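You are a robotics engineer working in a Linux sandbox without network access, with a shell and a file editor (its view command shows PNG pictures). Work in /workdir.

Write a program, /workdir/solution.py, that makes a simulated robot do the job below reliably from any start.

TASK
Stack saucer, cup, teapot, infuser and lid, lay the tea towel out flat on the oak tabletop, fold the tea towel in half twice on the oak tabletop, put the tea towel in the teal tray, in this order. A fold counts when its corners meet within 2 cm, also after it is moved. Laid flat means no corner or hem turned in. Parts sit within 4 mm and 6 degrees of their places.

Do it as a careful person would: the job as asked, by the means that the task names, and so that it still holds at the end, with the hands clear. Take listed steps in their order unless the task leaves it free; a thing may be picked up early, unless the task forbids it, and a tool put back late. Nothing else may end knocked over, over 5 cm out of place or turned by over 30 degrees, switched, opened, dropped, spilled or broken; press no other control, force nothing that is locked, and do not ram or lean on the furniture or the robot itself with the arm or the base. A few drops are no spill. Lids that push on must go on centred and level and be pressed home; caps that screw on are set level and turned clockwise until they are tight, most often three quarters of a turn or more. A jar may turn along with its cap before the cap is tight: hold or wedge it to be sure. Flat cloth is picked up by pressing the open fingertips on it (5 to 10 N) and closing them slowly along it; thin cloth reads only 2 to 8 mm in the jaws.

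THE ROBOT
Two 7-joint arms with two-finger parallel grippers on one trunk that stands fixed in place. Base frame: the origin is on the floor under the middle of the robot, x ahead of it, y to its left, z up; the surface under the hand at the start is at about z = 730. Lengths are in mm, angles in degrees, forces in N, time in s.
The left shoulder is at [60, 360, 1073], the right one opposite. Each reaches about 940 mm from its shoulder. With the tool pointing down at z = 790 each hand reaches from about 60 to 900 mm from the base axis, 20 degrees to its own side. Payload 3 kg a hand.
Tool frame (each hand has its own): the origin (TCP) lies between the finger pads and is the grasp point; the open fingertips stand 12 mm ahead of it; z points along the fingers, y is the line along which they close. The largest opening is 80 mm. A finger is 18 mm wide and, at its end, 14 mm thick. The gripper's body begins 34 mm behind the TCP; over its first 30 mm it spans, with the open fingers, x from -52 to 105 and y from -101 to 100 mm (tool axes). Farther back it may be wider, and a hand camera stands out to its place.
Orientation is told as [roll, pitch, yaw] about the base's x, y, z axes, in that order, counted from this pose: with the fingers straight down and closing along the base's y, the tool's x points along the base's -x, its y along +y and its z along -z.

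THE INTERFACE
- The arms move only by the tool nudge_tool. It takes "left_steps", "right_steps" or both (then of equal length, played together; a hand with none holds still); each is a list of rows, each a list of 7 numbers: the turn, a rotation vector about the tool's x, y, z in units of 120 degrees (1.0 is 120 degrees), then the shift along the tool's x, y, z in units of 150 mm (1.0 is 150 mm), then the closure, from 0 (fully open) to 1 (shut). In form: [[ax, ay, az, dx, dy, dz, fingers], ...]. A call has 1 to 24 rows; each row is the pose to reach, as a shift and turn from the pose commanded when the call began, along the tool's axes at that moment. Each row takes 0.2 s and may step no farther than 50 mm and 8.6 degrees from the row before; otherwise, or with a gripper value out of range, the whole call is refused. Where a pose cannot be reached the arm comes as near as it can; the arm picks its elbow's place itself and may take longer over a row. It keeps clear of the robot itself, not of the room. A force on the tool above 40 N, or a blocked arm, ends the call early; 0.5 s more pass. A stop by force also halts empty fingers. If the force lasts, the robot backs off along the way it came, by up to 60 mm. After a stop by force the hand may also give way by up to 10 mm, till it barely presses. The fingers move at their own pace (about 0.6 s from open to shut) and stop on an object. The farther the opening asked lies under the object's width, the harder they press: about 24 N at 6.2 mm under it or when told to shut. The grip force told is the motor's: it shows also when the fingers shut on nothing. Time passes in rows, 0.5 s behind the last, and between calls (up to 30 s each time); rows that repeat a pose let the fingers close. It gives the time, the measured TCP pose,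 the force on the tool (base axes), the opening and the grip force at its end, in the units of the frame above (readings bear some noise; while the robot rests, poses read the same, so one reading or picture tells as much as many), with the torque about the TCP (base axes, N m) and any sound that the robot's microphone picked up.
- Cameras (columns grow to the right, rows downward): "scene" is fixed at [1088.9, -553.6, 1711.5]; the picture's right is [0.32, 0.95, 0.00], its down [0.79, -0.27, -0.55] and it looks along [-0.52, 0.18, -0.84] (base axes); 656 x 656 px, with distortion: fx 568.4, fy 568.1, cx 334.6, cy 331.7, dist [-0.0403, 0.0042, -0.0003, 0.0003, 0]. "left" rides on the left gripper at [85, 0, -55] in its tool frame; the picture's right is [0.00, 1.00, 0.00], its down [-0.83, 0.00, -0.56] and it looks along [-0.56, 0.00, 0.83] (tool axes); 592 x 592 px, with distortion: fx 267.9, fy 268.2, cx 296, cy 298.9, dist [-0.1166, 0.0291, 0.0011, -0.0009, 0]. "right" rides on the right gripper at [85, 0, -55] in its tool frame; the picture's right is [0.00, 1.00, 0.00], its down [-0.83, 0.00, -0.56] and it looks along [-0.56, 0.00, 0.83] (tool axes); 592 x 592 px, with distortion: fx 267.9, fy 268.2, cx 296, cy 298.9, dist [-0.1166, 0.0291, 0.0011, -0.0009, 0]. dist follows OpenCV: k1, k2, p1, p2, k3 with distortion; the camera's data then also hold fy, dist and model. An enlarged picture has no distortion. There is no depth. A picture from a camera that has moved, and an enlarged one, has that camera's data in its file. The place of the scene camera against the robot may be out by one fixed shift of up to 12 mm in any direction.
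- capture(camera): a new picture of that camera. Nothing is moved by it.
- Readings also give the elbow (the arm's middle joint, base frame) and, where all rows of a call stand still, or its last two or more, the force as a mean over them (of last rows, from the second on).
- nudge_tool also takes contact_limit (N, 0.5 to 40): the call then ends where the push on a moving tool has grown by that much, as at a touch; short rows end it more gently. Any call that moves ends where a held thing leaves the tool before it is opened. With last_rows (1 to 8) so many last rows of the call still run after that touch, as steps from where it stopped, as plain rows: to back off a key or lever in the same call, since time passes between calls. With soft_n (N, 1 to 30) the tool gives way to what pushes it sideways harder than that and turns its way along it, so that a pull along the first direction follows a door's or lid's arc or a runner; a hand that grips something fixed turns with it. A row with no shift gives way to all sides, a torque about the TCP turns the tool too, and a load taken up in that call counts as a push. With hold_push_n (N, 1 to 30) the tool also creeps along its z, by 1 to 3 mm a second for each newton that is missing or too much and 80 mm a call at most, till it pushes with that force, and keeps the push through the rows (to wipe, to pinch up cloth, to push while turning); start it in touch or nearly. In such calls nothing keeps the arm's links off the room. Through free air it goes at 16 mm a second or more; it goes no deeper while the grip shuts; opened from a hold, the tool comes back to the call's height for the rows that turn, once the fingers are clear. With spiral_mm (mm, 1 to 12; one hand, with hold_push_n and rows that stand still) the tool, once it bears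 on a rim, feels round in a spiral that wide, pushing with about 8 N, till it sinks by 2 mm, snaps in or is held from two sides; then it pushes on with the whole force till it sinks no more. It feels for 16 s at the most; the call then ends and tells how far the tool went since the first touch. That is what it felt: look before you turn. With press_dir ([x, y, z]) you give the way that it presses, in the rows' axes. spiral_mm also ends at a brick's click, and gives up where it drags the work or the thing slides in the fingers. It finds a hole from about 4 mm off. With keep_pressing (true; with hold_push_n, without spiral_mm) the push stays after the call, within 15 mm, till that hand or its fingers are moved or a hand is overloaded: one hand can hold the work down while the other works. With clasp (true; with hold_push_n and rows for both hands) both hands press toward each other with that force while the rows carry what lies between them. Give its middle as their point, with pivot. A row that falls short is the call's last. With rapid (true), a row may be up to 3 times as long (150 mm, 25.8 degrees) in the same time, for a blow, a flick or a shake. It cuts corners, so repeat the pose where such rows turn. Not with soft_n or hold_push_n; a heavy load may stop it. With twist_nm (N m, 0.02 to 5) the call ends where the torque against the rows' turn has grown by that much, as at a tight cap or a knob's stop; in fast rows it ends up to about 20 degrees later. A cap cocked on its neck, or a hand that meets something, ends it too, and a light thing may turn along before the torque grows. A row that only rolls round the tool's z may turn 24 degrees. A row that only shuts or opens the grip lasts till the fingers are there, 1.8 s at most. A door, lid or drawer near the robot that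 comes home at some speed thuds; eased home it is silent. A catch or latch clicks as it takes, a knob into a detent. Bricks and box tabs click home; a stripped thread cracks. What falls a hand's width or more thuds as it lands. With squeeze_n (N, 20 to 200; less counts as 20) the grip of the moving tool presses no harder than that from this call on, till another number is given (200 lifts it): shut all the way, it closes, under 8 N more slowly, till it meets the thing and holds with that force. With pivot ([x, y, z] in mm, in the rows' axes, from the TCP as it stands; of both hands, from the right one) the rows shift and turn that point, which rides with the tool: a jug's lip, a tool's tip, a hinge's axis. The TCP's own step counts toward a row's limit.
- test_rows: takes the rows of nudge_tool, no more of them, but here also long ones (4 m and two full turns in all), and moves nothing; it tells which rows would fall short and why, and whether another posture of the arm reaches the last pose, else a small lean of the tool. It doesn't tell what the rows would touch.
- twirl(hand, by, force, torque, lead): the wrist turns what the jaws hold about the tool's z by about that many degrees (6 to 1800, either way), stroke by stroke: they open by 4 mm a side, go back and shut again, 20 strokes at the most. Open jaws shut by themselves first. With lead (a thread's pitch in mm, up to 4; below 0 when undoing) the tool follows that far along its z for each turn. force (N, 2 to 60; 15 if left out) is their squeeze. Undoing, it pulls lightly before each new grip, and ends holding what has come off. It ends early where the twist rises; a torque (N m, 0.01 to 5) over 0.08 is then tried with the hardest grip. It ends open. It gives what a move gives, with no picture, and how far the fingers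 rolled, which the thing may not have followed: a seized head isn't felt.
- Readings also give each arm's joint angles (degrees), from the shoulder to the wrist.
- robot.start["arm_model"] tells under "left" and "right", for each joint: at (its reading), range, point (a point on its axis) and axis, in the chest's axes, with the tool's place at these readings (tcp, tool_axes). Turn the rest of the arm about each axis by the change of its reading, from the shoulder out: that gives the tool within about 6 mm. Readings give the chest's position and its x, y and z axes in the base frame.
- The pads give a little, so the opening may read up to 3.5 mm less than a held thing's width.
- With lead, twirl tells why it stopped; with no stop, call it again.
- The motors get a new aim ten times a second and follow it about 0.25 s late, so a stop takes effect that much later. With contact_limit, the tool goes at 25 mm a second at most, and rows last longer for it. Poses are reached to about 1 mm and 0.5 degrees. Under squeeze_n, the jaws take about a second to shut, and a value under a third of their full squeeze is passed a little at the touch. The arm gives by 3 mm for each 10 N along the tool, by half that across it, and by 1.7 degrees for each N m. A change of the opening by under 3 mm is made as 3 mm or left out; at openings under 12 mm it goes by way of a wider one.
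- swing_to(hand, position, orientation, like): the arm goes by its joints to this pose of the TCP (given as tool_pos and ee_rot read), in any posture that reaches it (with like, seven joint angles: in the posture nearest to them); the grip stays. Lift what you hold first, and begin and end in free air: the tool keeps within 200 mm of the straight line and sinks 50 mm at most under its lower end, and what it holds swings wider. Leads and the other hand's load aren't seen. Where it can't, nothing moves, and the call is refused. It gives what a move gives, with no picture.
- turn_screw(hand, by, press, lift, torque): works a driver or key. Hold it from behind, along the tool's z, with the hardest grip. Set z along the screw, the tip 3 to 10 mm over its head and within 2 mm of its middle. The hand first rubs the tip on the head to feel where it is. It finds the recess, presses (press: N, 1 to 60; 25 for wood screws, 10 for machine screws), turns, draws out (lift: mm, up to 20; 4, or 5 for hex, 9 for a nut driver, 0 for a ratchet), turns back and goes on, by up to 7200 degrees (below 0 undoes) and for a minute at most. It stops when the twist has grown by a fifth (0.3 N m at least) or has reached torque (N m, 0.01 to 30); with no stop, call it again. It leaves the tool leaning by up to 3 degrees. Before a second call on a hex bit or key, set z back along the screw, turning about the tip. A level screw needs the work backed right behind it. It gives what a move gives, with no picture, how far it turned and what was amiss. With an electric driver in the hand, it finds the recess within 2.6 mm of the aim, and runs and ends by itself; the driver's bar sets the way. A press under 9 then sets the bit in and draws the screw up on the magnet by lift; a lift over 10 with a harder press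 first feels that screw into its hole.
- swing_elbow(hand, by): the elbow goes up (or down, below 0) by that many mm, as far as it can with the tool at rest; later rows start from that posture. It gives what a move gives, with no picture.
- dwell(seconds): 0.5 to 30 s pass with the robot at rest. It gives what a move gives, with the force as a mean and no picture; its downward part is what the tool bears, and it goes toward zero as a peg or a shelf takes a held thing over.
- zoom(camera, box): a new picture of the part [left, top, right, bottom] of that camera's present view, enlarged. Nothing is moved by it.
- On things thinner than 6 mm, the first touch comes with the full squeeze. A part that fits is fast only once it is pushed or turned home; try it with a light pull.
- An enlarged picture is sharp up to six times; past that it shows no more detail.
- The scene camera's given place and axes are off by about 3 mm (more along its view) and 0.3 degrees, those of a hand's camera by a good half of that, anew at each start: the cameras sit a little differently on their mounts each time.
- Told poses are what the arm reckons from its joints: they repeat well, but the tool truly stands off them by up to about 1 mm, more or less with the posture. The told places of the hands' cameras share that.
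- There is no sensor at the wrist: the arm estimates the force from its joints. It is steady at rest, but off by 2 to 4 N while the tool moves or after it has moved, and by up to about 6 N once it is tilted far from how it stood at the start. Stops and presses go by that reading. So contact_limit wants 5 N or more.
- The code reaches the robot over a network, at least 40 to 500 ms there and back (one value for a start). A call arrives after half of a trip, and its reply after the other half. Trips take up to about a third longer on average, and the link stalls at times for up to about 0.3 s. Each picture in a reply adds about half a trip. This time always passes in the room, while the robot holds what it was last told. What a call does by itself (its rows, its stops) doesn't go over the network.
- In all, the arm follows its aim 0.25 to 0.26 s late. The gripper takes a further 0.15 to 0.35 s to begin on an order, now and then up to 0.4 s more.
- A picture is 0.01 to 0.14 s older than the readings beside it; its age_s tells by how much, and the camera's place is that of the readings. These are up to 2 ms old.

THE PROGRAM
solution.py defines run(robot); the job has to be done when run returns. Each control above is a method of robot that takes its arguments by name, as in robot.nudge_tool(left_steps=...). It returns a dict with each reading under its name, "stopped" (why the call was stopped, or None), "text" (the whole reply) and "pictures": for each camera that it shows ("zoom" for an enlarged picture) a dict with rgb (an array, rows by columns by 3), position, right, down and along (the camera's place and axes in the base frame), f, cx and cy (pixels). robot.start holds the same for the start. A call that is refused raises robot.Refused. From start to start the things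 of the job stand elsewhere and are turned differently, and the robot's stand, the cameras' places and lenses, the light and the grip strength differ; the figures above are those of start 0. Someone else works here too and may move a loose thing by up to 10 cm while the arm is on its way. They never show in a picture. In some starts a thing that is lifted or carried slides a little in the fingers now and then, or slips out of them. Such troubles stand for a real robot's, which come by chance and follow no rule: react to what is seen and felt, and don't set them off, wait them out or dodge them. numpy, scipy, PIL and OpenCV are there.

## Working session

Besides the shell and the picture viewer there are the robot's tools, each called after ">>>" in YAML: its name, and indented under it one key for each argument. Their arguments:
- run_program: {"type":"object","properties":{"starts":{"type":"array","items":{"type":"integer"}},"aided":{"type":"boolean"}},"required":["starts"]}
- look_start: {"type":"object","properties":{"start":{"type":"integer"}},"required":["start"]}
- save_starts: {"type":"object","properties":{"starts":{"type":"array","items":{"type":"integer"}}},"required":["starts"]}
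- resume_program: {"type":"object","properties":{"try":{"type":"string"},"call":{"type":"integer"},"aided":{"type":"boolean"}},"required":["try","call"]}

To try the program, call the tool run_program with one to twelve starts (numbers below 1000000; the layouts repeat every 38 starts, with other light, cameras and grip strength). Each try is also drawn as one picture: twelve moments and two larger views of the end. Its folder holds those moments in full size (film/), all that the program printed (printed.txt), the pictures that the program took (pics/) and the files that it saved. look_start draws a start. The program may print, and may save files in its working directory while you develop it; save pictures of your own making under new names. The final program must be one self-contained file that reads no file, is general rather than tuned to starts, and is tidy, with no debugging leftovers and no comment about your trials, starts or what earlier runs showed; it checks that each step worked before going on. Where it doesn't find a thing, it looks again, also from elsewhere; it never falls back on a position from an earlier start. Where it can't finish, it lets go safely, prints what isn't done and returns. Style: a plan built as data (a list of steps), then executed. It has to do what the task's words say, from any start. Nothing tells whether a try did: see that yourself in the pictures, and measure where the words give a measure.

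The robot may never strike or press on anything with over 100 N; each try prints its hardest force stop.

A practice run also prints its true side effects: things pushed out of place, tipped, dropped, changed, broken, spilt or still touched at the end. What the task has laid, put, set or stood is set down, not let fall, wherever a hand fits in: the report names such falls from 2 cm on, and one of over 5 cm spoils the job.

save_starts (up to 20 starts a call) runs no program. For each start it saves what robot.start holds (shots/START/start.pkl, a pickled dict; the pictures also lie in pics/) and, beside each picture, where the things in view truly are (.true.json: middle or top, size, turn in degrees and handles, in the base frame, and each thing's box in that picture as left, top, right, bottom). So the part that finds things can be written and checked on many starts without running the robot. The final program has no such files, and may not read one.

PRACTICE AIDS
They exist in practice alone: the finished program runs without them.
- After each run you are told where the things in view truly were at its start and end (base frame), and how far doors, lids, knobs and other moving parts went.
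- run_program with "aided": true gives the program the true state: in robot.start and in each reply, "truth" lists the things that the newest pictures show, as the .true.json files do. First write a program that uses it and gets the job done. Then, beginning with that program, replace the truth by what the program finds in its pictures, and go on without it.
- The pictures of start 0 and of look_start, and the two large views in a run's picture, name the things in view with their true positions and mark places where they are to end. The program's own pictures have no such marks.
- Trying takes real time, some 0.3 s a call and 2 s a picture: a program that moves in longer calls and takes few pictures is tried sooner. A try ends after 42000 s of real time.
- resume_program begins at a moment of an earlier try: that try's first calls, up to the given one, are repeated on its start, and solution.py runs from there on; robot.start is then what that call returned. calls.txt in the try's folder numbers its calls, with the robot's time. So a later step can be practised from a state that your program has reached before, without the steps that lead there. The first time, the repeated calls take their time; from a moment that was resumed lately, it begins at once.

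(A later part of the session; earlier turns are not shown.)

```bash
cd /workdir; cat dev/towel.py
```

```text
# ---------------------------------------------------------------- finding corners in the air

DIAGONAL = 456.0


def beside(tip, toward, back, up, lean):
    return tip - bearing(toward) * back + UP * up, tool_axes(toward, lean)


def approach(hand, tip):
    """The heading along which a hand can best reach up to a point in the air."""
    swing = np.interp(norm((tip - SHOULDER[hand])[:2]), (350.0, 550.0, 650.0, 750.0), (80.0, 60.0, 42.0, 36.0))
    return azimuth(hand, tip) + (swing if hand == "right" else -swing)


def looking_poses(hand, tip):
    side = 1.0 if hand == "right" else -1.0
    return [beside(tip, approach(hand, tip) + side * swing, 215.0, 110.0, 85.0) for swing in (22.0, 0.0, -22.0)]


def reaching_poses(tip, toward):
    """Poses that bring the fingers, pointing upward, round a hanging corner from below."""
    return [beside(tip, toward, *place) for place in ((170.0, -30.0, 120.0), (15.0, -40.0, 125.0), (0.0, 20.0, 125.0))]


def legs_to_look(job, hand, tip):
    first, *rest = looking_poses(hand, tip)
    return [{hand: pose} for pose in job.rig.route(hand, job.rig.aim[hand], first, OPEN) + rest]


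def hang_up(job, holder, twist):
    """Lifts the towel clear of the table, to where the other hand can reach its lower end. Gives that place."""
    taker, options = other(holder), []
    for u, v, h in product(np.arange(-200.0, -39.0, 40.0), np.arange(-100.0, 261.0, 40.0), (300.0, 345.0, 390.0)):
        tip = job.table.at(u, v, h)
        if pointing_for_reach(holder, tip + UP * DIAGONAL)[1]:
            room = min(arm_room(job, taker, *pose) for pose in reaching_poses(tip, approach(taker, tip))[:2])
            distance = norm((tip - SHOULDER[taker])[:2])
            options.append((norm(tip - job.table.at(-100.0, -20.0, 300.0)) / 10.0 + lacking(room, 60.0, 5.0)
                            + lacking(130.0, abs(distance - 570.0), 20.0), tip))
    options.sort(key=lambda option: option[0])
    job.rig.raise_elbows(holder)
    for rank in RANKS[RANKS < len(options)]:
        tip = options[rank][1]
        toward = approach(taker, tip)
        stages = [raised(job, [holder], 300.0), {holder: (tip + UP * DIAGONAL, toward + 180.0 + twist)}]
        reaching = [{taker: pose} for pose in reaching_poses(tip, toward)]
        if job.rig.can(legs_through(job, stages) + legs_to_look(job, taker, tip) + reaching):
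            note('station', holder, rank, options[rank][0], job.table.local(tip))
            convey(job, stages)
            return tip
    raise Stuck("no place was found to hang the towel")


def find_lowest_corner(job, hand, guess):
    """Looks at the hanging towel from three sides, and again if it ends far from the guess or not plainly in a corner."""
    for last in (False, True):
        legs, views = legs_to_look(job, hand, guess), []
        if not job.rig.can(legs):
            break
        for part in (legs[:-2], legs[-2:-1], legs[-1:]):
            job.rig.play(part + [{hand: ()}])
            views.append(job.rig.capture(hand))
            note('look', 'low')
        tip, is_corner = lowest_point(views, guess)
        note('lowest', tip, 'low', is_corner, 'length', norm(tip - job.rig.aim[other(hand)][0]))
        if abs(tip[2] - guess[2]) < 110.0 and (is_corner or last):
            return tip, is_corner
        guess = at_height(guess, np.clip(tip[2] - 30.0, guess[2] + 10.0, guess[2] + 170.0))
    raise Failed("the lower end of the hanging towel was not found")


def levelling_legs(job, taker, tip, toward):
    """Legs that swing two hands from one above the other to side by side, with the tools turning downward."""
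    holder = other(taker)
    top = job.rig.aim[holder][0]
    span, legs = np.clip(norm(top - tip) - 70.0, 250.0, 370.0), []
    for share in (1 / 3, 2 / 3, 1.0):
        line = bearing(toward) * np.sin(share * np.pi / 2) + UP * np.cos(share * np.pi / 2)
        middle = at_height((top + tip) / 2, np.interp(share, (0, 1), ((top + tip)[2] / 2, tip[2] + 120.0)))
        legs.append(poses_of({taker: (middle - line * span / 2, toward), holder: (middle + line * span / 2, toward + 180.0)}))
        if share < 1.0:
            legs[-1][taker] = beside(middle - line * span / 2, toward, 0.0, 0.0, 125.0 * (1.0 - share))
    return legs


def take_lowest_corner(job, holder, twist):
    """Hangs the towel from one hand and takes its lowest corner with the other. Gives how far down that hung."""
    rig, taker = job.rig, other(holder)
    tip, is_corner = find_lowest_corner(job, taker, hang_up(job, holder, twist))
    length = norm(tip - rig.aim[holder][0])
    for swing in (0.0, 12.0, -12.0, 24.0, -24.0):
        toward = approach(taker, tip) + swing
        poses, levelling = reaching_poses(tip, toward), levelling_legs(job, taker, tip, toward)
        if min(arm_room(job, taker, *pose) for pose in poses) > 10.0 and rig.can([{taker: pose} for pose in poses] + levelling):
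            break
    else:
        raise Failed("the hand does not get to the hanging corner")
    rig.move(taker, *poses[:2])
    rig.move(taker, poses[2], (), (None, None, 0.0), step=22.0)
    note('air', swing, rig.width(taker), 'held', rig.capture(taker))
    if not job.holds(taker):
        rig.move(taker, (None, None, OPEN), *poses[1::-1], looking_poses(taker, tip)[1])
        raise Failed("the hanging corner was not gripped")
    if not rig.play(levelling, step=40.0, persist=3) or not all(map(job.holds, HANDS)):
        raise Failed("the towel slipped out of the fingers")
    note('level', 'held')
    job.cornered = job.cornered | {taker} if is_corner else job.cornered - {taker}
    return length


def hand_over(job, keeper):
    """Brings both hands close together high above the table and lets one of them go."""
    rig, hand, path = job.rig, other(keeper), ((0.0, 630.0),)
    span = np.clip(norm(rig.aim["left"][0] - rig.aim["right"][0]) - 10.0, 190.0, 250.0)
    lays = lays_over(job, np.arange(-260.0, -19.0, 40.0), np.arange(-100.0, 121.0, 40.0), np.arange(-150.0, -29.0, 20.0), 1.0)
    here = {hand: p for hand, (p, _) in rig.aim.items()}
    costs = sum(norm(p - here[hand]) for hand, (p, _) in lays.stages(span, path)[0].items()) / 30.0
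    costs += lacking(-job.table.outside(TABLE_HALF, lays.at(0.0, 0.0)), 100.0)
    try:
        lay = best_lay(job, "hand the towel over", lays, costs, span, path)
    except Stuck:
        release(job, [hand], OPEN)
        job.park(hand)
        return
    convey(job, [raised(job, HANDS, LIFT)] + lay.stages(span, path))
    rig.move(hand, (None, None, OPEN))
    p, yaw = lay.stages(510.0, path)[0][hand]
    rig.move(hand, (p, leant_for_reach(hand, p, yaw)))


# ---------------------------------------------------------------- laying the towel out

SHORT_SPAN = 295.0
LIFT = 200.0
FLAT_AT = -73.0
SPREAD = ((405.0, 425.0), (400.0, 392.0), (280.0, 320.0), (125.0, 180.0), (50.0, 108.0), (15.0, 62.0), (0.0, 40.0))


@dataclass
class Trail:
    """How two hands trail the towel on the table: how far apart they are, and their way as distances back and heights.

    hem gives how deep the cloth hangs at distances from the middle between them, and corner where the corner a
    short edge from a hand then lies, from that middle toward the hand and back.
    """
    span: float
    path: tuple
    hem: tuple
    corner: tuple


BY_DIAGONAL = Trail(450.0, ((253.0, 275.0), (245.0, 215.0), (125.0, 150.0), (0.0, 62.0)), ((109.0, 230.0), (222.0, 46.0)), (105.0, 158.0))
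BY_LONG_EDGE = Trail(350.0, ((290.0, 310.0), (282.0, 245.0), (140.0, 165.0), (0.0, 62.0)), ((200.0, 230.0), (262.0, 0.0)), (180.0, 220.0))


def pinching_cost(job, hand, points, spread):
    """A cost for how badly a hand could pinch at points that may turn out so far from these."""
    return (lacking(spare_reach(hand, at_height(points, TABLE_Z + 14.0)), spread - 15.0)
            + lacking(norm((points - SHOULDER[hand])[..., :2]), spread + 420.0, 12.0)
            + lacking(clear_of_trays(job, points), spread + 45.0, 4.0)
            + lacking(-job.table.outside(TABLE_HALF, points), spread + 15.0, 4.0)
            + lacking(clear_of_china(job, points), spread + 70.0, 6.0))


class Lays:
    """Ways for both hands to lay the towel down, moving square to the line between them with the cloth trailing.

    Each has the middle between the hands at its end, the heading from the left hand to the right one, and each
    hand's yaw against that line.
    """

    def __init__(self, *fields):
        self.fields = np.broadcast_arrays(*fields)
        self.x, self.y, self.angle, self.side, *self.grips = self.fields

    def __getitem__(self, index):
        return Lays(*(field[index] for field in self.fields))

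    def at(self, along, back, h=0.0):
        middle = np.stack([self.x, self.y, np.full_like(self.x, TABLE_Z + h)], -1)
        return middle + bearing(self.angle) * along + bearing(self.angle + 90.0 * self.side) * np.asarray(back)[..., None]

    def onward(self):
        return self.angle - 90.0 * self.side

    def stages(self, span, path):
        return [{hand: (self.at(way * span / 2, back, h), self.angle + grip)
                 for hand, way, grip in zip(HANDS, (-1, 1), self.grips)} for back, h in path]


def lays_over(job, us, vs, angles, side):
    u, v, angle = (x.ravel() for x in np.meshgrid(us, vs, angles))
    return Lays(*job.table.at(u, v).T[:2], job.table.angle + angle, side, 0.0, 0.0)


def best_lay(job, what, lays, costs, span, path, twisting=None):
    """Chooses among lays with their costs, and with yaws that twist the cloth little more than is asked by hand."""
    aim = job.rig.aim
    line = heading(aim["right"][0] - aim["left"][0])
    asked = [(twisting or {}).get(hand, 0.0) for hand in HANDS]
    reach = sum(lacking(spare_reach(hand, p), -60.0, 20.0)
                for stage in lays.stages(span, path[::3]) for hand, (p, _) in stage.items())
    best = np.argsort(costs + reach)[:120, None, None]
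    twists = np.meshgrid(*[np.arange(-90.0, 91.0, 30.0)] * 2)
    lays = Lays(*lays[best].fields[:4], *(yaw_of(aim[hand][1]) - line + x + twist for hand, x, twist in zip(HANDS, asked, twists)))
    stages = lays.stages(span, path)
    costs = costs[best] + sum((twist / 20.0) ** 2 for twist in twists) + sum(stage_cost(job, x) for x in stages) / 3
    for hand, x in zip(HANDS, asked):
        roll = wrist_roll(hand, *stages[0][hand]) - wrist_roll(hand, aim[hand][0], yaw_of(aim[hand][1]))
        costs += IMPOSSIBLE * (np.abs(roll - x) > 190.0)
    lift = raised(job, HANDS, LIFT)
    return lays[choose(job, what, costs, lambda index: legs_through(job, [lift] + lays[index].stages(span, path)))]


def hang_taut(job, lay, path, longest):
    """Lifts the towel to the start of a path and pulls it taut. Gives how far apart the hands then are."""
    span = norm(job.rig.aim["left"][0] - job.rig.aim["right"][0])
    convey(job, [raised(job, HANDS, LIFT)] + lay.stages(np.clip(span - 15.0, 190.0, longest - 85.0), path[:1]))
    return stretch(job, longest)


def across_line(pinches, line):
    """Ways to pinch, with a cost where the pleat would not run along a line."""
    return [(cost + 12.0 * np.sin(np.radians(yaw - heading(line))) ** 2, point, yaw) for cost, point, yaw in pinches]


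def take_two(job, pairs, limit=300.0):
    """Pinches the best of some pairs (cost, tip, tip) with both hands. Tells whether they got to one."""
    options = []
    for cost, *tips in pairs:
        for order in (tips, tips[::-1]):
            line = order[1].point - order[0].point
            ways = {hand: across_line(tip.pinches, line) for hand, tip in zip(HANDS, order)}
            turned = lacking(70.0, abs(wrap(heading(line) - job.table.angle + 90.0)), 4.0)
            lifted = crowding(*(arm_balls(hand, tip.point + UP * LIFT, -UP, heading(line)) for hand, tip in zip(HANDS, order)))
            options += [(cost + more + turned + lifted, poses) for more, poses in press_pairs(job, ways, NIP.gap)]
    try:
        poses = reachable(job, [option for option in options if option[0] < limit], NIP.gap)
    except Failed:
        return False
    job.respread += 1
    pinch(job, poses, NIP)
    for hand in job.free_hands():
        (p, axes), inward = poses[hand], unit(poses[other(hand)][0] - poses[hand][0])
        release(job, [hand])
        if not pinch(job, {hand: (p + inward * 12.0, axes)}, WIDE_NIP):
            raise Failed("the towel was not gripped by both hands")
    return True


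def take_anywhere(job, outline):
    """Pinches the towel with one hand, at best near a square corner far from its middle.

    Cloth keeps a crease where it has hung from a pinch, and a corner is too light to flatten one: so not too near.
    """
    ways = [(cost + abs(tip.angle - 90.0) / 6.0 + (240.0 - norm(tip.point - outline.middle)) / 4.0, point, yaw)
            for tip in outline.tips(66.0) for cost, point, yaw in tip.pinches]
    ways += [(110.0, outline.middle, yaw) for yaw in (0.0, 60.0, 120.0)]
    if not pinch(job, reachable(job, [x for hand in HANDS for x in press_poses(job, hand, ways, NIP.gap)], NIP.gap), NIP):
        raise Failed("the towel was not gripped")


def next_corner(lays, trail, keeper, back=None):
    """Where the corner a short edge from the keeper's lies, once the towel has been trailed."""
    return lays.at(trail.corner[0] * (1.0 if keeper == "right" else -1.0), back or trail.corner[1])


def lifting_cost(job, stage):
    """The cost of a stage once the hands have risen from it with the towel."""
    return stage_cost(job, {hand: (at_height(p, TABLE_Z + LIFT), yaw) for hand, (p, yaw) in stage.items()})


def edge_cost(job, keeper, held, yaw, corner, spread):
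    """The cost of pinching a corner while the keeper holds the one next to it, and of lifting both."""
    hand, line = other(keeper), heading(held - corner)
    stages = [{hand: (at_height(corner, TABLE_Z + 14.0), line + half_turn), keeper: (held, yaw)} for half_turn in (0.0, 180.0)]
    return pinching_cost(job, hand, corner, spread) + np.min([stage_cost(job, x) + lifting_cost(job, x) for x in stages], 0) / 2


def plan_trailing(job, trail, trusted):
    """The hand that had best keep its corner, preferably a trusted one, and the ways with their costs to trail the towel.

    Which flap comes out on top changes with the keeper and with the way of trailing, so a choice that has failed is
    not made again at once.
    """
    grid = np.meshgrid(np.arange(-220.0, 161.0, 20.0), np.arange(-180.0, 141.0, 20.0), np.arange(-135.0, -44.0, 15.0), (1.0, -1.0))
    u, v, angle, side = (x.ravel() for x in grid)
    every = Lays(*job.table.at(u, v).T[:2], job.table.angle + angle, side, 0.0, 180.0)
    plans = []
    for keeper in HANDS:
        touchdown = next_corner(every, trail, keeper, trail.path[1][0] + 15.0)
        costs = lacking(np.minimum(-job.table.outside(TABLE_HALF, touchdown), clear_of_trays(job, touchdown)), 50.0, 4.0)
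        costs += np.abs(angle + 90.0) / 10.0 + 60.0 * (keeper not in trusted)
        costs += 70.0 * (trail is BY_DIAGONAL and winding(keeper, side) == job.winding)
< truncated lines 298-349 >
...corners, 20.0) + norm(places - p) / 8.0 + drawn / 5.0
    costs += lacking(norm(away), edge - 55.0) + lacking(norm(places - p), 70.0, 5.0)
    index = choose(job, "make room at the towel's corner", costs, lambda index: legs_through(job, [candidate(index, costs.shape, stage)]))
    convey(job, [candidate(index, costs.shape, stage)], step=25.0)
    return corners[index]


def free_corners(job, held, places):
    """The corners that lie free near places, given by the lengths of their edges to a held one: (cost, edge, tip)."""
    tips, found = Outline([job.look(np.mean(list(places.values()), 0), 370.0)], job.table).tips(), []
    note('tips', [job.table.local(x) for x in places.values()], [(job.table.local(tip.point)[:2].astype(int), int(tip.angle), int(min(tip.free, 999))) for tip in tips], 'towel')
    for (edge, place), tip in product(places.items(), tips):
        off = norm(tip.point - place)
        if edge - 130.0 < norm(tip.point - held) < edge + 5.0 and off < 110.0 and abs(tip.angle - 95.0) < 28.0 and tip.free > 57.0:
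            found.append((off / 5.0 + abs(tip.angle - 95.0) + lacking(tip.free, 85.0, 2.5) + (edge - TOWEL[1]) / 2.5, edge, tip))
    return sorted(found, key=lambda option: option[0])


def take_next_corner(job, keeper, places):
    """Lets the other hand go and pinches with it a corner next to the keeper's. Gives the length of that edge."""
    hand, grip, cramped = other(keeper), NIP, False
    for _ in range(4):
        lean_away(job, keeper, places[min(places)])
        release(job, [hand] if job.rig.gap[hand] < OPEN else [])
        held = at_height(job.rig.aim[keeper][0], TABLE_Z)
        corners, options = free_corners(job, held, places), []
        if not corners:
            raise Failed("the towel's next corner did not show")
        for doubt, edge, tip in corners:
            ways = across_line(tip.pinches, tip.point - held) * bool(clear_of_trays(job, tip.point) > 0.0)
            for cost, poses in press_poses(job, hand, ways, grip.gap):
                cost += lifting_cost(job, stage_of({keeper: job.rig.aim[keeper], **poses})) / 2
                options += [(cost + doubt, poses)] * bool(cramped or cost < 110.0)
        try:
            poses = reachable(job, options, grip.gap)
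        except Failed:
            _, edge, tip = corners[0]
            places, cramped = {edge: make_room(job, keeper, tip.point, edge)}, True
            continue
        _, edge, tip = min(corners, key=lambda corner: norm(corner[2].point - poses[hand][0]))
        if pinch(job, poses, grip):
            return edge
        places, grip = {edge: tip.point}, WIDE_NIP
    raise Failed("the towel's next corner was not gripped")


def lane(job):
    """The line between the trays, as a place along the table's v, that the towel is best laid along and folded on."""
    vs = np.arange(-120.0, 120.0, 4.0)
    lines = job.table.at(np.linspace(-270.0, 120.0, 14), vs[:, None])
    room = clear_of_trays(job, lines).min(1)
    costs = lacking(room, TOWEL[1] / 2 + 45.0, 20.0) + lacking(room, TOWEL[1] / 2 + 10.0, 1.0)
    costs += creasing_cost(job, job.table.at(FLAT_AT, vs), np.full_like(vs, job.table.angle + 90.0), TOWEL[1]) / 4.0
    return vs[np.argmin(costs)]


def spread(job, keeper=None):
    """Draws the towel by the two held corners onto the table, and lets them drop just past its near edge.

    If it does not come out in its full width, a corner that was taken in the air may be twisted: it is turned.
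    """
    middle = lane(job)
    lays = lays_over(job, np.arange(-342.0, -279.0, 12.0), middle + np.arange(-48.0, 25.0, 12.0), -90.0, 1.0)
    u, v, _ = job.table.local(lays.at(0.0, 0.0)).T
    costs = np.abs(u + 318.0) / 2.0 + np.abs(v - middle) / 2.0
    costs += lacking(clear_of_trays(job, job.table.at(-100.0, v)), TOWEL[1] / 2 + 10.0, 3.0)
    for twist in (0.0, -150.0, 300.0) if keeper else (0.0,):
        lay = best_lay(job, "spread the towel", lays, costs, 235.0, SPREAD, {keeper: twist * job.winding})
        span = hang_taut(job, lay, SPREAD, SHORT_SPAN + 10.0)
        if span > SHORT_SPAN:
            raise Failed("the hands did not have a short edge of the towel")
        note('edge', 'held', keeper, twist * job.winding, [int(wrap(g)) for g in lay.grips])
        convey(job, lay.stages(span - 6.0, SPREAD), step=30.0)
        job.towel = lay.at(0.0, 200.0)
        width = scene_width(job, Frame(lay.at(0.0, 275.0), job.table.angle))
        note('share', width, 'towel')
        if width > TOWEL[1] - 35.0:
            break
        convey(job, lay.stages(span - 6.0, SPREAD[2::-1]))
        if width < 60.0:
            break
    if width <= TOWEL[1] - 35.0:
        raise Failed("the towel did not open on the table")
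    job.winding = 0.0
    apart = lay.stages(span + 60.0, ((-8.0, 48.0),))
    clear = all(job.clearance(*pose, 50.0, job.posts()) > 15.0 for pose in poses_of(apart[0]).values())
    release(job, HANDS, 50.0, apart * clear)


def slide(job, ways, shift, turned=0.0):
    """Presses on the cloth in one of some ways (a cost, the middle, the yaw) and slides it, turning as well."""
    posts, options = job.posts(), []
    for hand in HANDS:
        for cost, poses in press_poses(job, hand, ways, OPEN):
            p, axes = poses[hand]
            final = turn(UP, turned) @ axes
            if abs(wrist_roll(hand, p + shift, yaw_of(final)) - wrist_roll(hand, p, yaw_of(axes)) - turned) < 120.0:
                options.append((cost + pressing_cost(job, hand, p + shift, final, OPEN, posts), poses))
    poses = reachable(job, options, OPEN)
    (hand, (_, axes)), = poses.items()
    press(job, poses, OPEN, 6.5)
    job.rig.move(hand, (job.rig.aim[hand][0] + shift, turn(UP, turned) @ axes), (), step=13.0, swing=7.0,
                 hold_push_n=6.5, press_dir=[float(x) for x in -axes[2]])
    release(job, [hand], OPEN)


def draw_onto_table(job):
    """Draws the towel by its far end until the near end has come up over the table's edge."""
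    outline = see_towel(job)
    note('laid', outline, 'towel')
    u, v, _ = job.table.local(outline.rim).T
    if u.max() < -170.0:
        raise Failed("too little of the towel lay on the table")
    middles = [np.mean([v[band].min(), v[band].max()]) if band.any() else 0.0
               for band in (np.abs(u - u.max() + 60.0) < 30.0, np.abs(u + 240.0) < 20.0)]
    end = np.median(u[(u > u.max() - 90.0) & (np.abs(v - middles[0]) < 60.0) | (u == u.max())])
    skew = np.clip(np.degrees(np.arctan2(middles[0] - middles[1], max(end + 180.0, 150.0))), -10.0, 10.0)
    point = job.table.at(end - 20.0, middles[0])
    goal = job.table.at(FLAT_AT + TOWEL[0] / 2 - 20.0, np.clip(lane(job), middles[0] - 25.0, middles[0] + 25.0))
    note('draw', skew, job.table.local(point), job.table.local(goal))
    slide(job, [(0.0, point, job.table.angle + skew)], goal - point, -skew)
    job.towel = goal - job.table.u * 180.0


def set_down_cloth(job):
    """Opens the hands, after laying whatever cloth they hold on the free part of the table."""
    holders = sorted((hand for hand in HANDS if job.holds(hand)), key=lambda hand: spare_reach(hand, job.table.at(-100.0, 0.0, 50.0)))
    release(job, [hand for hand in HANDS if hand not in holders[-1:] and job.rig.gap[hand] < OPEN], OPEN)
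    for hand in holders[-1:]:
        with suppress(Stuck):
            job.park(other(hand))
        ends = job.table.grid(200.0, 120.0, 20.0)[:, :, None]
        yaws = yaw_of(job.rig.aim[hand][1]) + np.array([0.0, -60.0, 60.0])
        stages = [{hand: (ends + job.table.u * u + UP * h, yaws)} for u, h in ((160.0, 470.0), (150.0, 330.0), (0.0, 35.0))]
        costs = sum(stage_cost(job, stage) for stage in stages) + norm(ends - job.table.at(-150.0, -20.0)) / 5.0
        costs += lacking(clear_of_china(job, ends), 130.0) + lacking(-job.table.outside(TABLE_HALF, ends), 80.0)
        lift = raised(job, [hand], 300.0)

        def legs_of(index):
            return legs_through(job, [lift] + [candidate(index, costs.shape, stage) for stage in stages])

        with suppress(Failed):
            job.rig.play(legs_of(choose(job, "set the towel down", costs, legs_of)), step=35.0, persist=4)
        job.towel = at_height(job.rig.aim[hand][0], TABLE_Z) + job.table.u * 80.0
        release(job, [hand], OPEN)


def short_edges(outline):
    """Pairs of square corners, with costs, that lie a short edge apart on a towel that is mostly open."""
    pairs = []
    for a, b in combinations(outline.tips(), 2):
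        flaws = abs(norm(a.point - b.point) - TOWEL[1]), abs(a.angle - 90.0), abs(b.angle - 90.0)
        depth = abs(np.cross(unit(a.point - b.point), outline.middle - a.point)[2])
        if outline.area > 0.65 * TOWEL.prod() and flaws[0] < 40.0 and max(flaws[1:]) < 22.0 and depth > 145.0:
            pairs.append((sum(flaws) / 2.0, a, b))
    return pairs


def leave_diagonal(job, keeper, lays, costs):
    """From both hands on a diagonal, gets to a short edge, by way of a long one if the other corner lies covered.

    Gives the hand that still has a corner which was taken in the air, if any.
    """
    lay = lay_trailing(job, BY_DIAGONAL, keeper, lays, costs)
    job.winding = winding(keeper, lay.side)
    places = {edge: next_corner(lay, BY_DIAGONAL, hand) for edge, hand in zip(TOWEL, (other(keeper), keeper))}
    if take_next_corner(job, keeper, places) == TOWEL[1]:
        return keeper
    second, lays, costs = plan_trailing(job, BY_LONG_EDGE, {other(keeper)})
    lay = lay_trailing(job, BY_LONG_EDGE, second, lays, costs)
    take_next_corner(job, second, {TOWEL[1]: next_corner(lay, BY_LONG_EDGE, second)})
    return keeper if second == keeper else None


def take_short_edge(job):
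    """From the towel in one hand or both, gets to both holding the ends of a short edge. Gives what leave_diagonal gives."""
    holder = max((hand for hand in HANDS if job.holds(hand)), key=lambda hand: hand in job.cornered)
    for count in range(4):
        taker = other(holder)
        if job.holds(taker):
            hand_over(job, holder)
        else:
            release(job, [taker] if job.rig.gap[taker] < OPEN else [], OPEN)
            job.park(taker)
        if job.rig.twisted(taker):
            job.park(taker)
        length, holder = take_lowest_corner(job, holder, (-70.0, 0.0, 70.0)[job.rounds % 3]), taker
        if length > 410.0 - 10.0 * count:
            keeper, lays, costs = plan_trailing(job, BY_DIAGONAL, job.cornered)
            if keeper in job.cornered or count:
                return leave_diagonal(job, keeper, lays, costs)
    raise Failed("the towel did not hang open")


def far_edge(job, outline):
    """The same for the far end of a towel that is nearly flat. Spread by that end, it is turned over."""
    frame, size = outline.box(job.table.angle)
    tips = []
    for side in (-1.0, 1.0):
        point = outline.rim[np.argmin(norm(outline.rim - frame.at(size[0] / 2, side * size[1] / 2)))]
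        middle = point - frame.u * 30.0 - frame.v * side * 14.0
        tips.append(Tip(point, 90.0, [(abs(skew) / 3.0, middle, frame.angle + 90.0 + skew) for skew in np.arange(-40.0, 41.0, 20.0)]))
    nearly_flat = outline.area > 0.8 * TOWEL.prod() and size[0] > size[1] and norm(tips[0].point - tips[1].point) > 215.0
    return [(0.0, *tips)] * bool(nearly_flat)


def take_far_edge(job):
    """Pinches the far corners of a towel that is nearly flat, after sliding it nearer if they are out of reach."""
    pairs, (frame, _) = far_edge(job, job.outline), job.outline.box(job.table.angle)
    u, v, _ = job.table.local(frame.centre)
    if not pairs or u < FLAT_AT - 40.0:
        return take_two(job, pairs)
    if take_two(job, pairs, 90.0):
        return True
    job.towel = job.table.at(FLAT_AT - 65.0, np.clip(0.0, v - 25.0, v + 25.0))
    slide(job, [(x / 5.0, frame.at(x - 100.0, 0.0), frame.angle) for x in (0.0, 50.0, 100.0)], job.towel - frame.centre)
    job.outline = see_towel(job)
    return take_two(job, far_edge(job, job.outline))


def open_out(job):
    """One round of getting a short edge into the hands and spreading the towel by it."""
    job.rounds, keeper = job.rounds + 1, None
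    if len(job.free_hands()) < 2:
        keeper = take_short_edge(job)
    elif not (job.respread < 2 and take_far_edge(job) or job.respread == 0 and take_two(job, short_edges(job.outline))):
        job.respread = 0
        take_anywhere(job, job.outline)
        keeper = take_short_edge(job)
    spread(job, keeper)
    draw_onto_table(job)


def stroke_out(job, corner, inward, depth):
    """Strokes a corner that is turned up so far outward with shut fingers, and presses it down."""
    start, stroke = corner + inward * (2.0 * depth + 35.0), -inward * (depth + 35.0)
    posts, ways = job.posts(), [(0.0, start, heading(inward) + yaw) for yaw in (0.0, 90.0)]
    poses = reachable(job, [(cost + pressing_cost(job, hand, poses[hand][0] + stroke, poses[hand][1], 0.0, posts), poses)
                            for hand in HANDS for cost, poses in press_poses(job, hand, ways, 0.0)], 0.0)
    (hand, (p, _)), = poses.items()
    touch_down(job, poses, 0.0)
    job.rig.move(hand, (p + UP * 3.5,), (p + UP * 3.5 + stroke,), step=10.0)
    bear(job, poses, 9.0)
    release(job, [hand], 0.0)


def lies_flat(job, strokes=1):
    """Looks from right above and tells whether the towel lies flat on the tabletop, after stroking out small flaws at corners."""
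    job.outline = see_towel(job, closely=True)
    frame, size = job.outline.box(job.table.angle)
    (corners, deepest), blunt = job.outline.dents(frame, size), job.outline.bluntness(frame, size)
    note('flat', job.table.local(frame.centre), frame.angle - job.table.angle, size, corners, deepest, blunt, 'towel')
    on_top = job.table.outside(TABLE_HALF, job.outline.rim).max() < 6.0 and clear_of_trays(job, job.outline.rim).min() > -6.0
    if not on_top or np.any(size < TOWEL - 6.0) or corners.max() > 40.0:
        return False
    flaws = np.flatnonzero((blunt > 12.0) | (corners > 18.0))
    if not (strokes and len(flaws)):
        return not len(flaws) and deepest < 13.0
    for i in flaws:
        signs = np.array(list(product((-1.0, 1.0), repeat=2))[i])
        with suppress(Stuck):
            stroke_out(job, frame.at(*signs * size / 2), unit(frame.centre - frame.at(*signs)), corners[i] + 3.0); miss(job, 'stroked')
    return lies_flat(job, strokes - 1)


def lay_flat(job):
    """Opens the towel out once, from however it lies or hangs, and checks it."""
    stuck = sum(isinstance(failure, Stuck) for failure in job.failures[-2:]) == 2
    if stuck or len(job.failures) > 3 or job.crease is not None:
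        job.crease = None
        set_down_cloth(job)
    if len(job.free_hands()) == 2:
        job.failures.clear()
        release(job, [hand for hand in HANDS if job.rig.gap[hand] < OPEN], OPEN)
        job.outline = job.outline or see_towel(job)
    open_out(job)
    if not lies_flat(job):
        raise Failed("a corner or hem of the towel is turned in")
```

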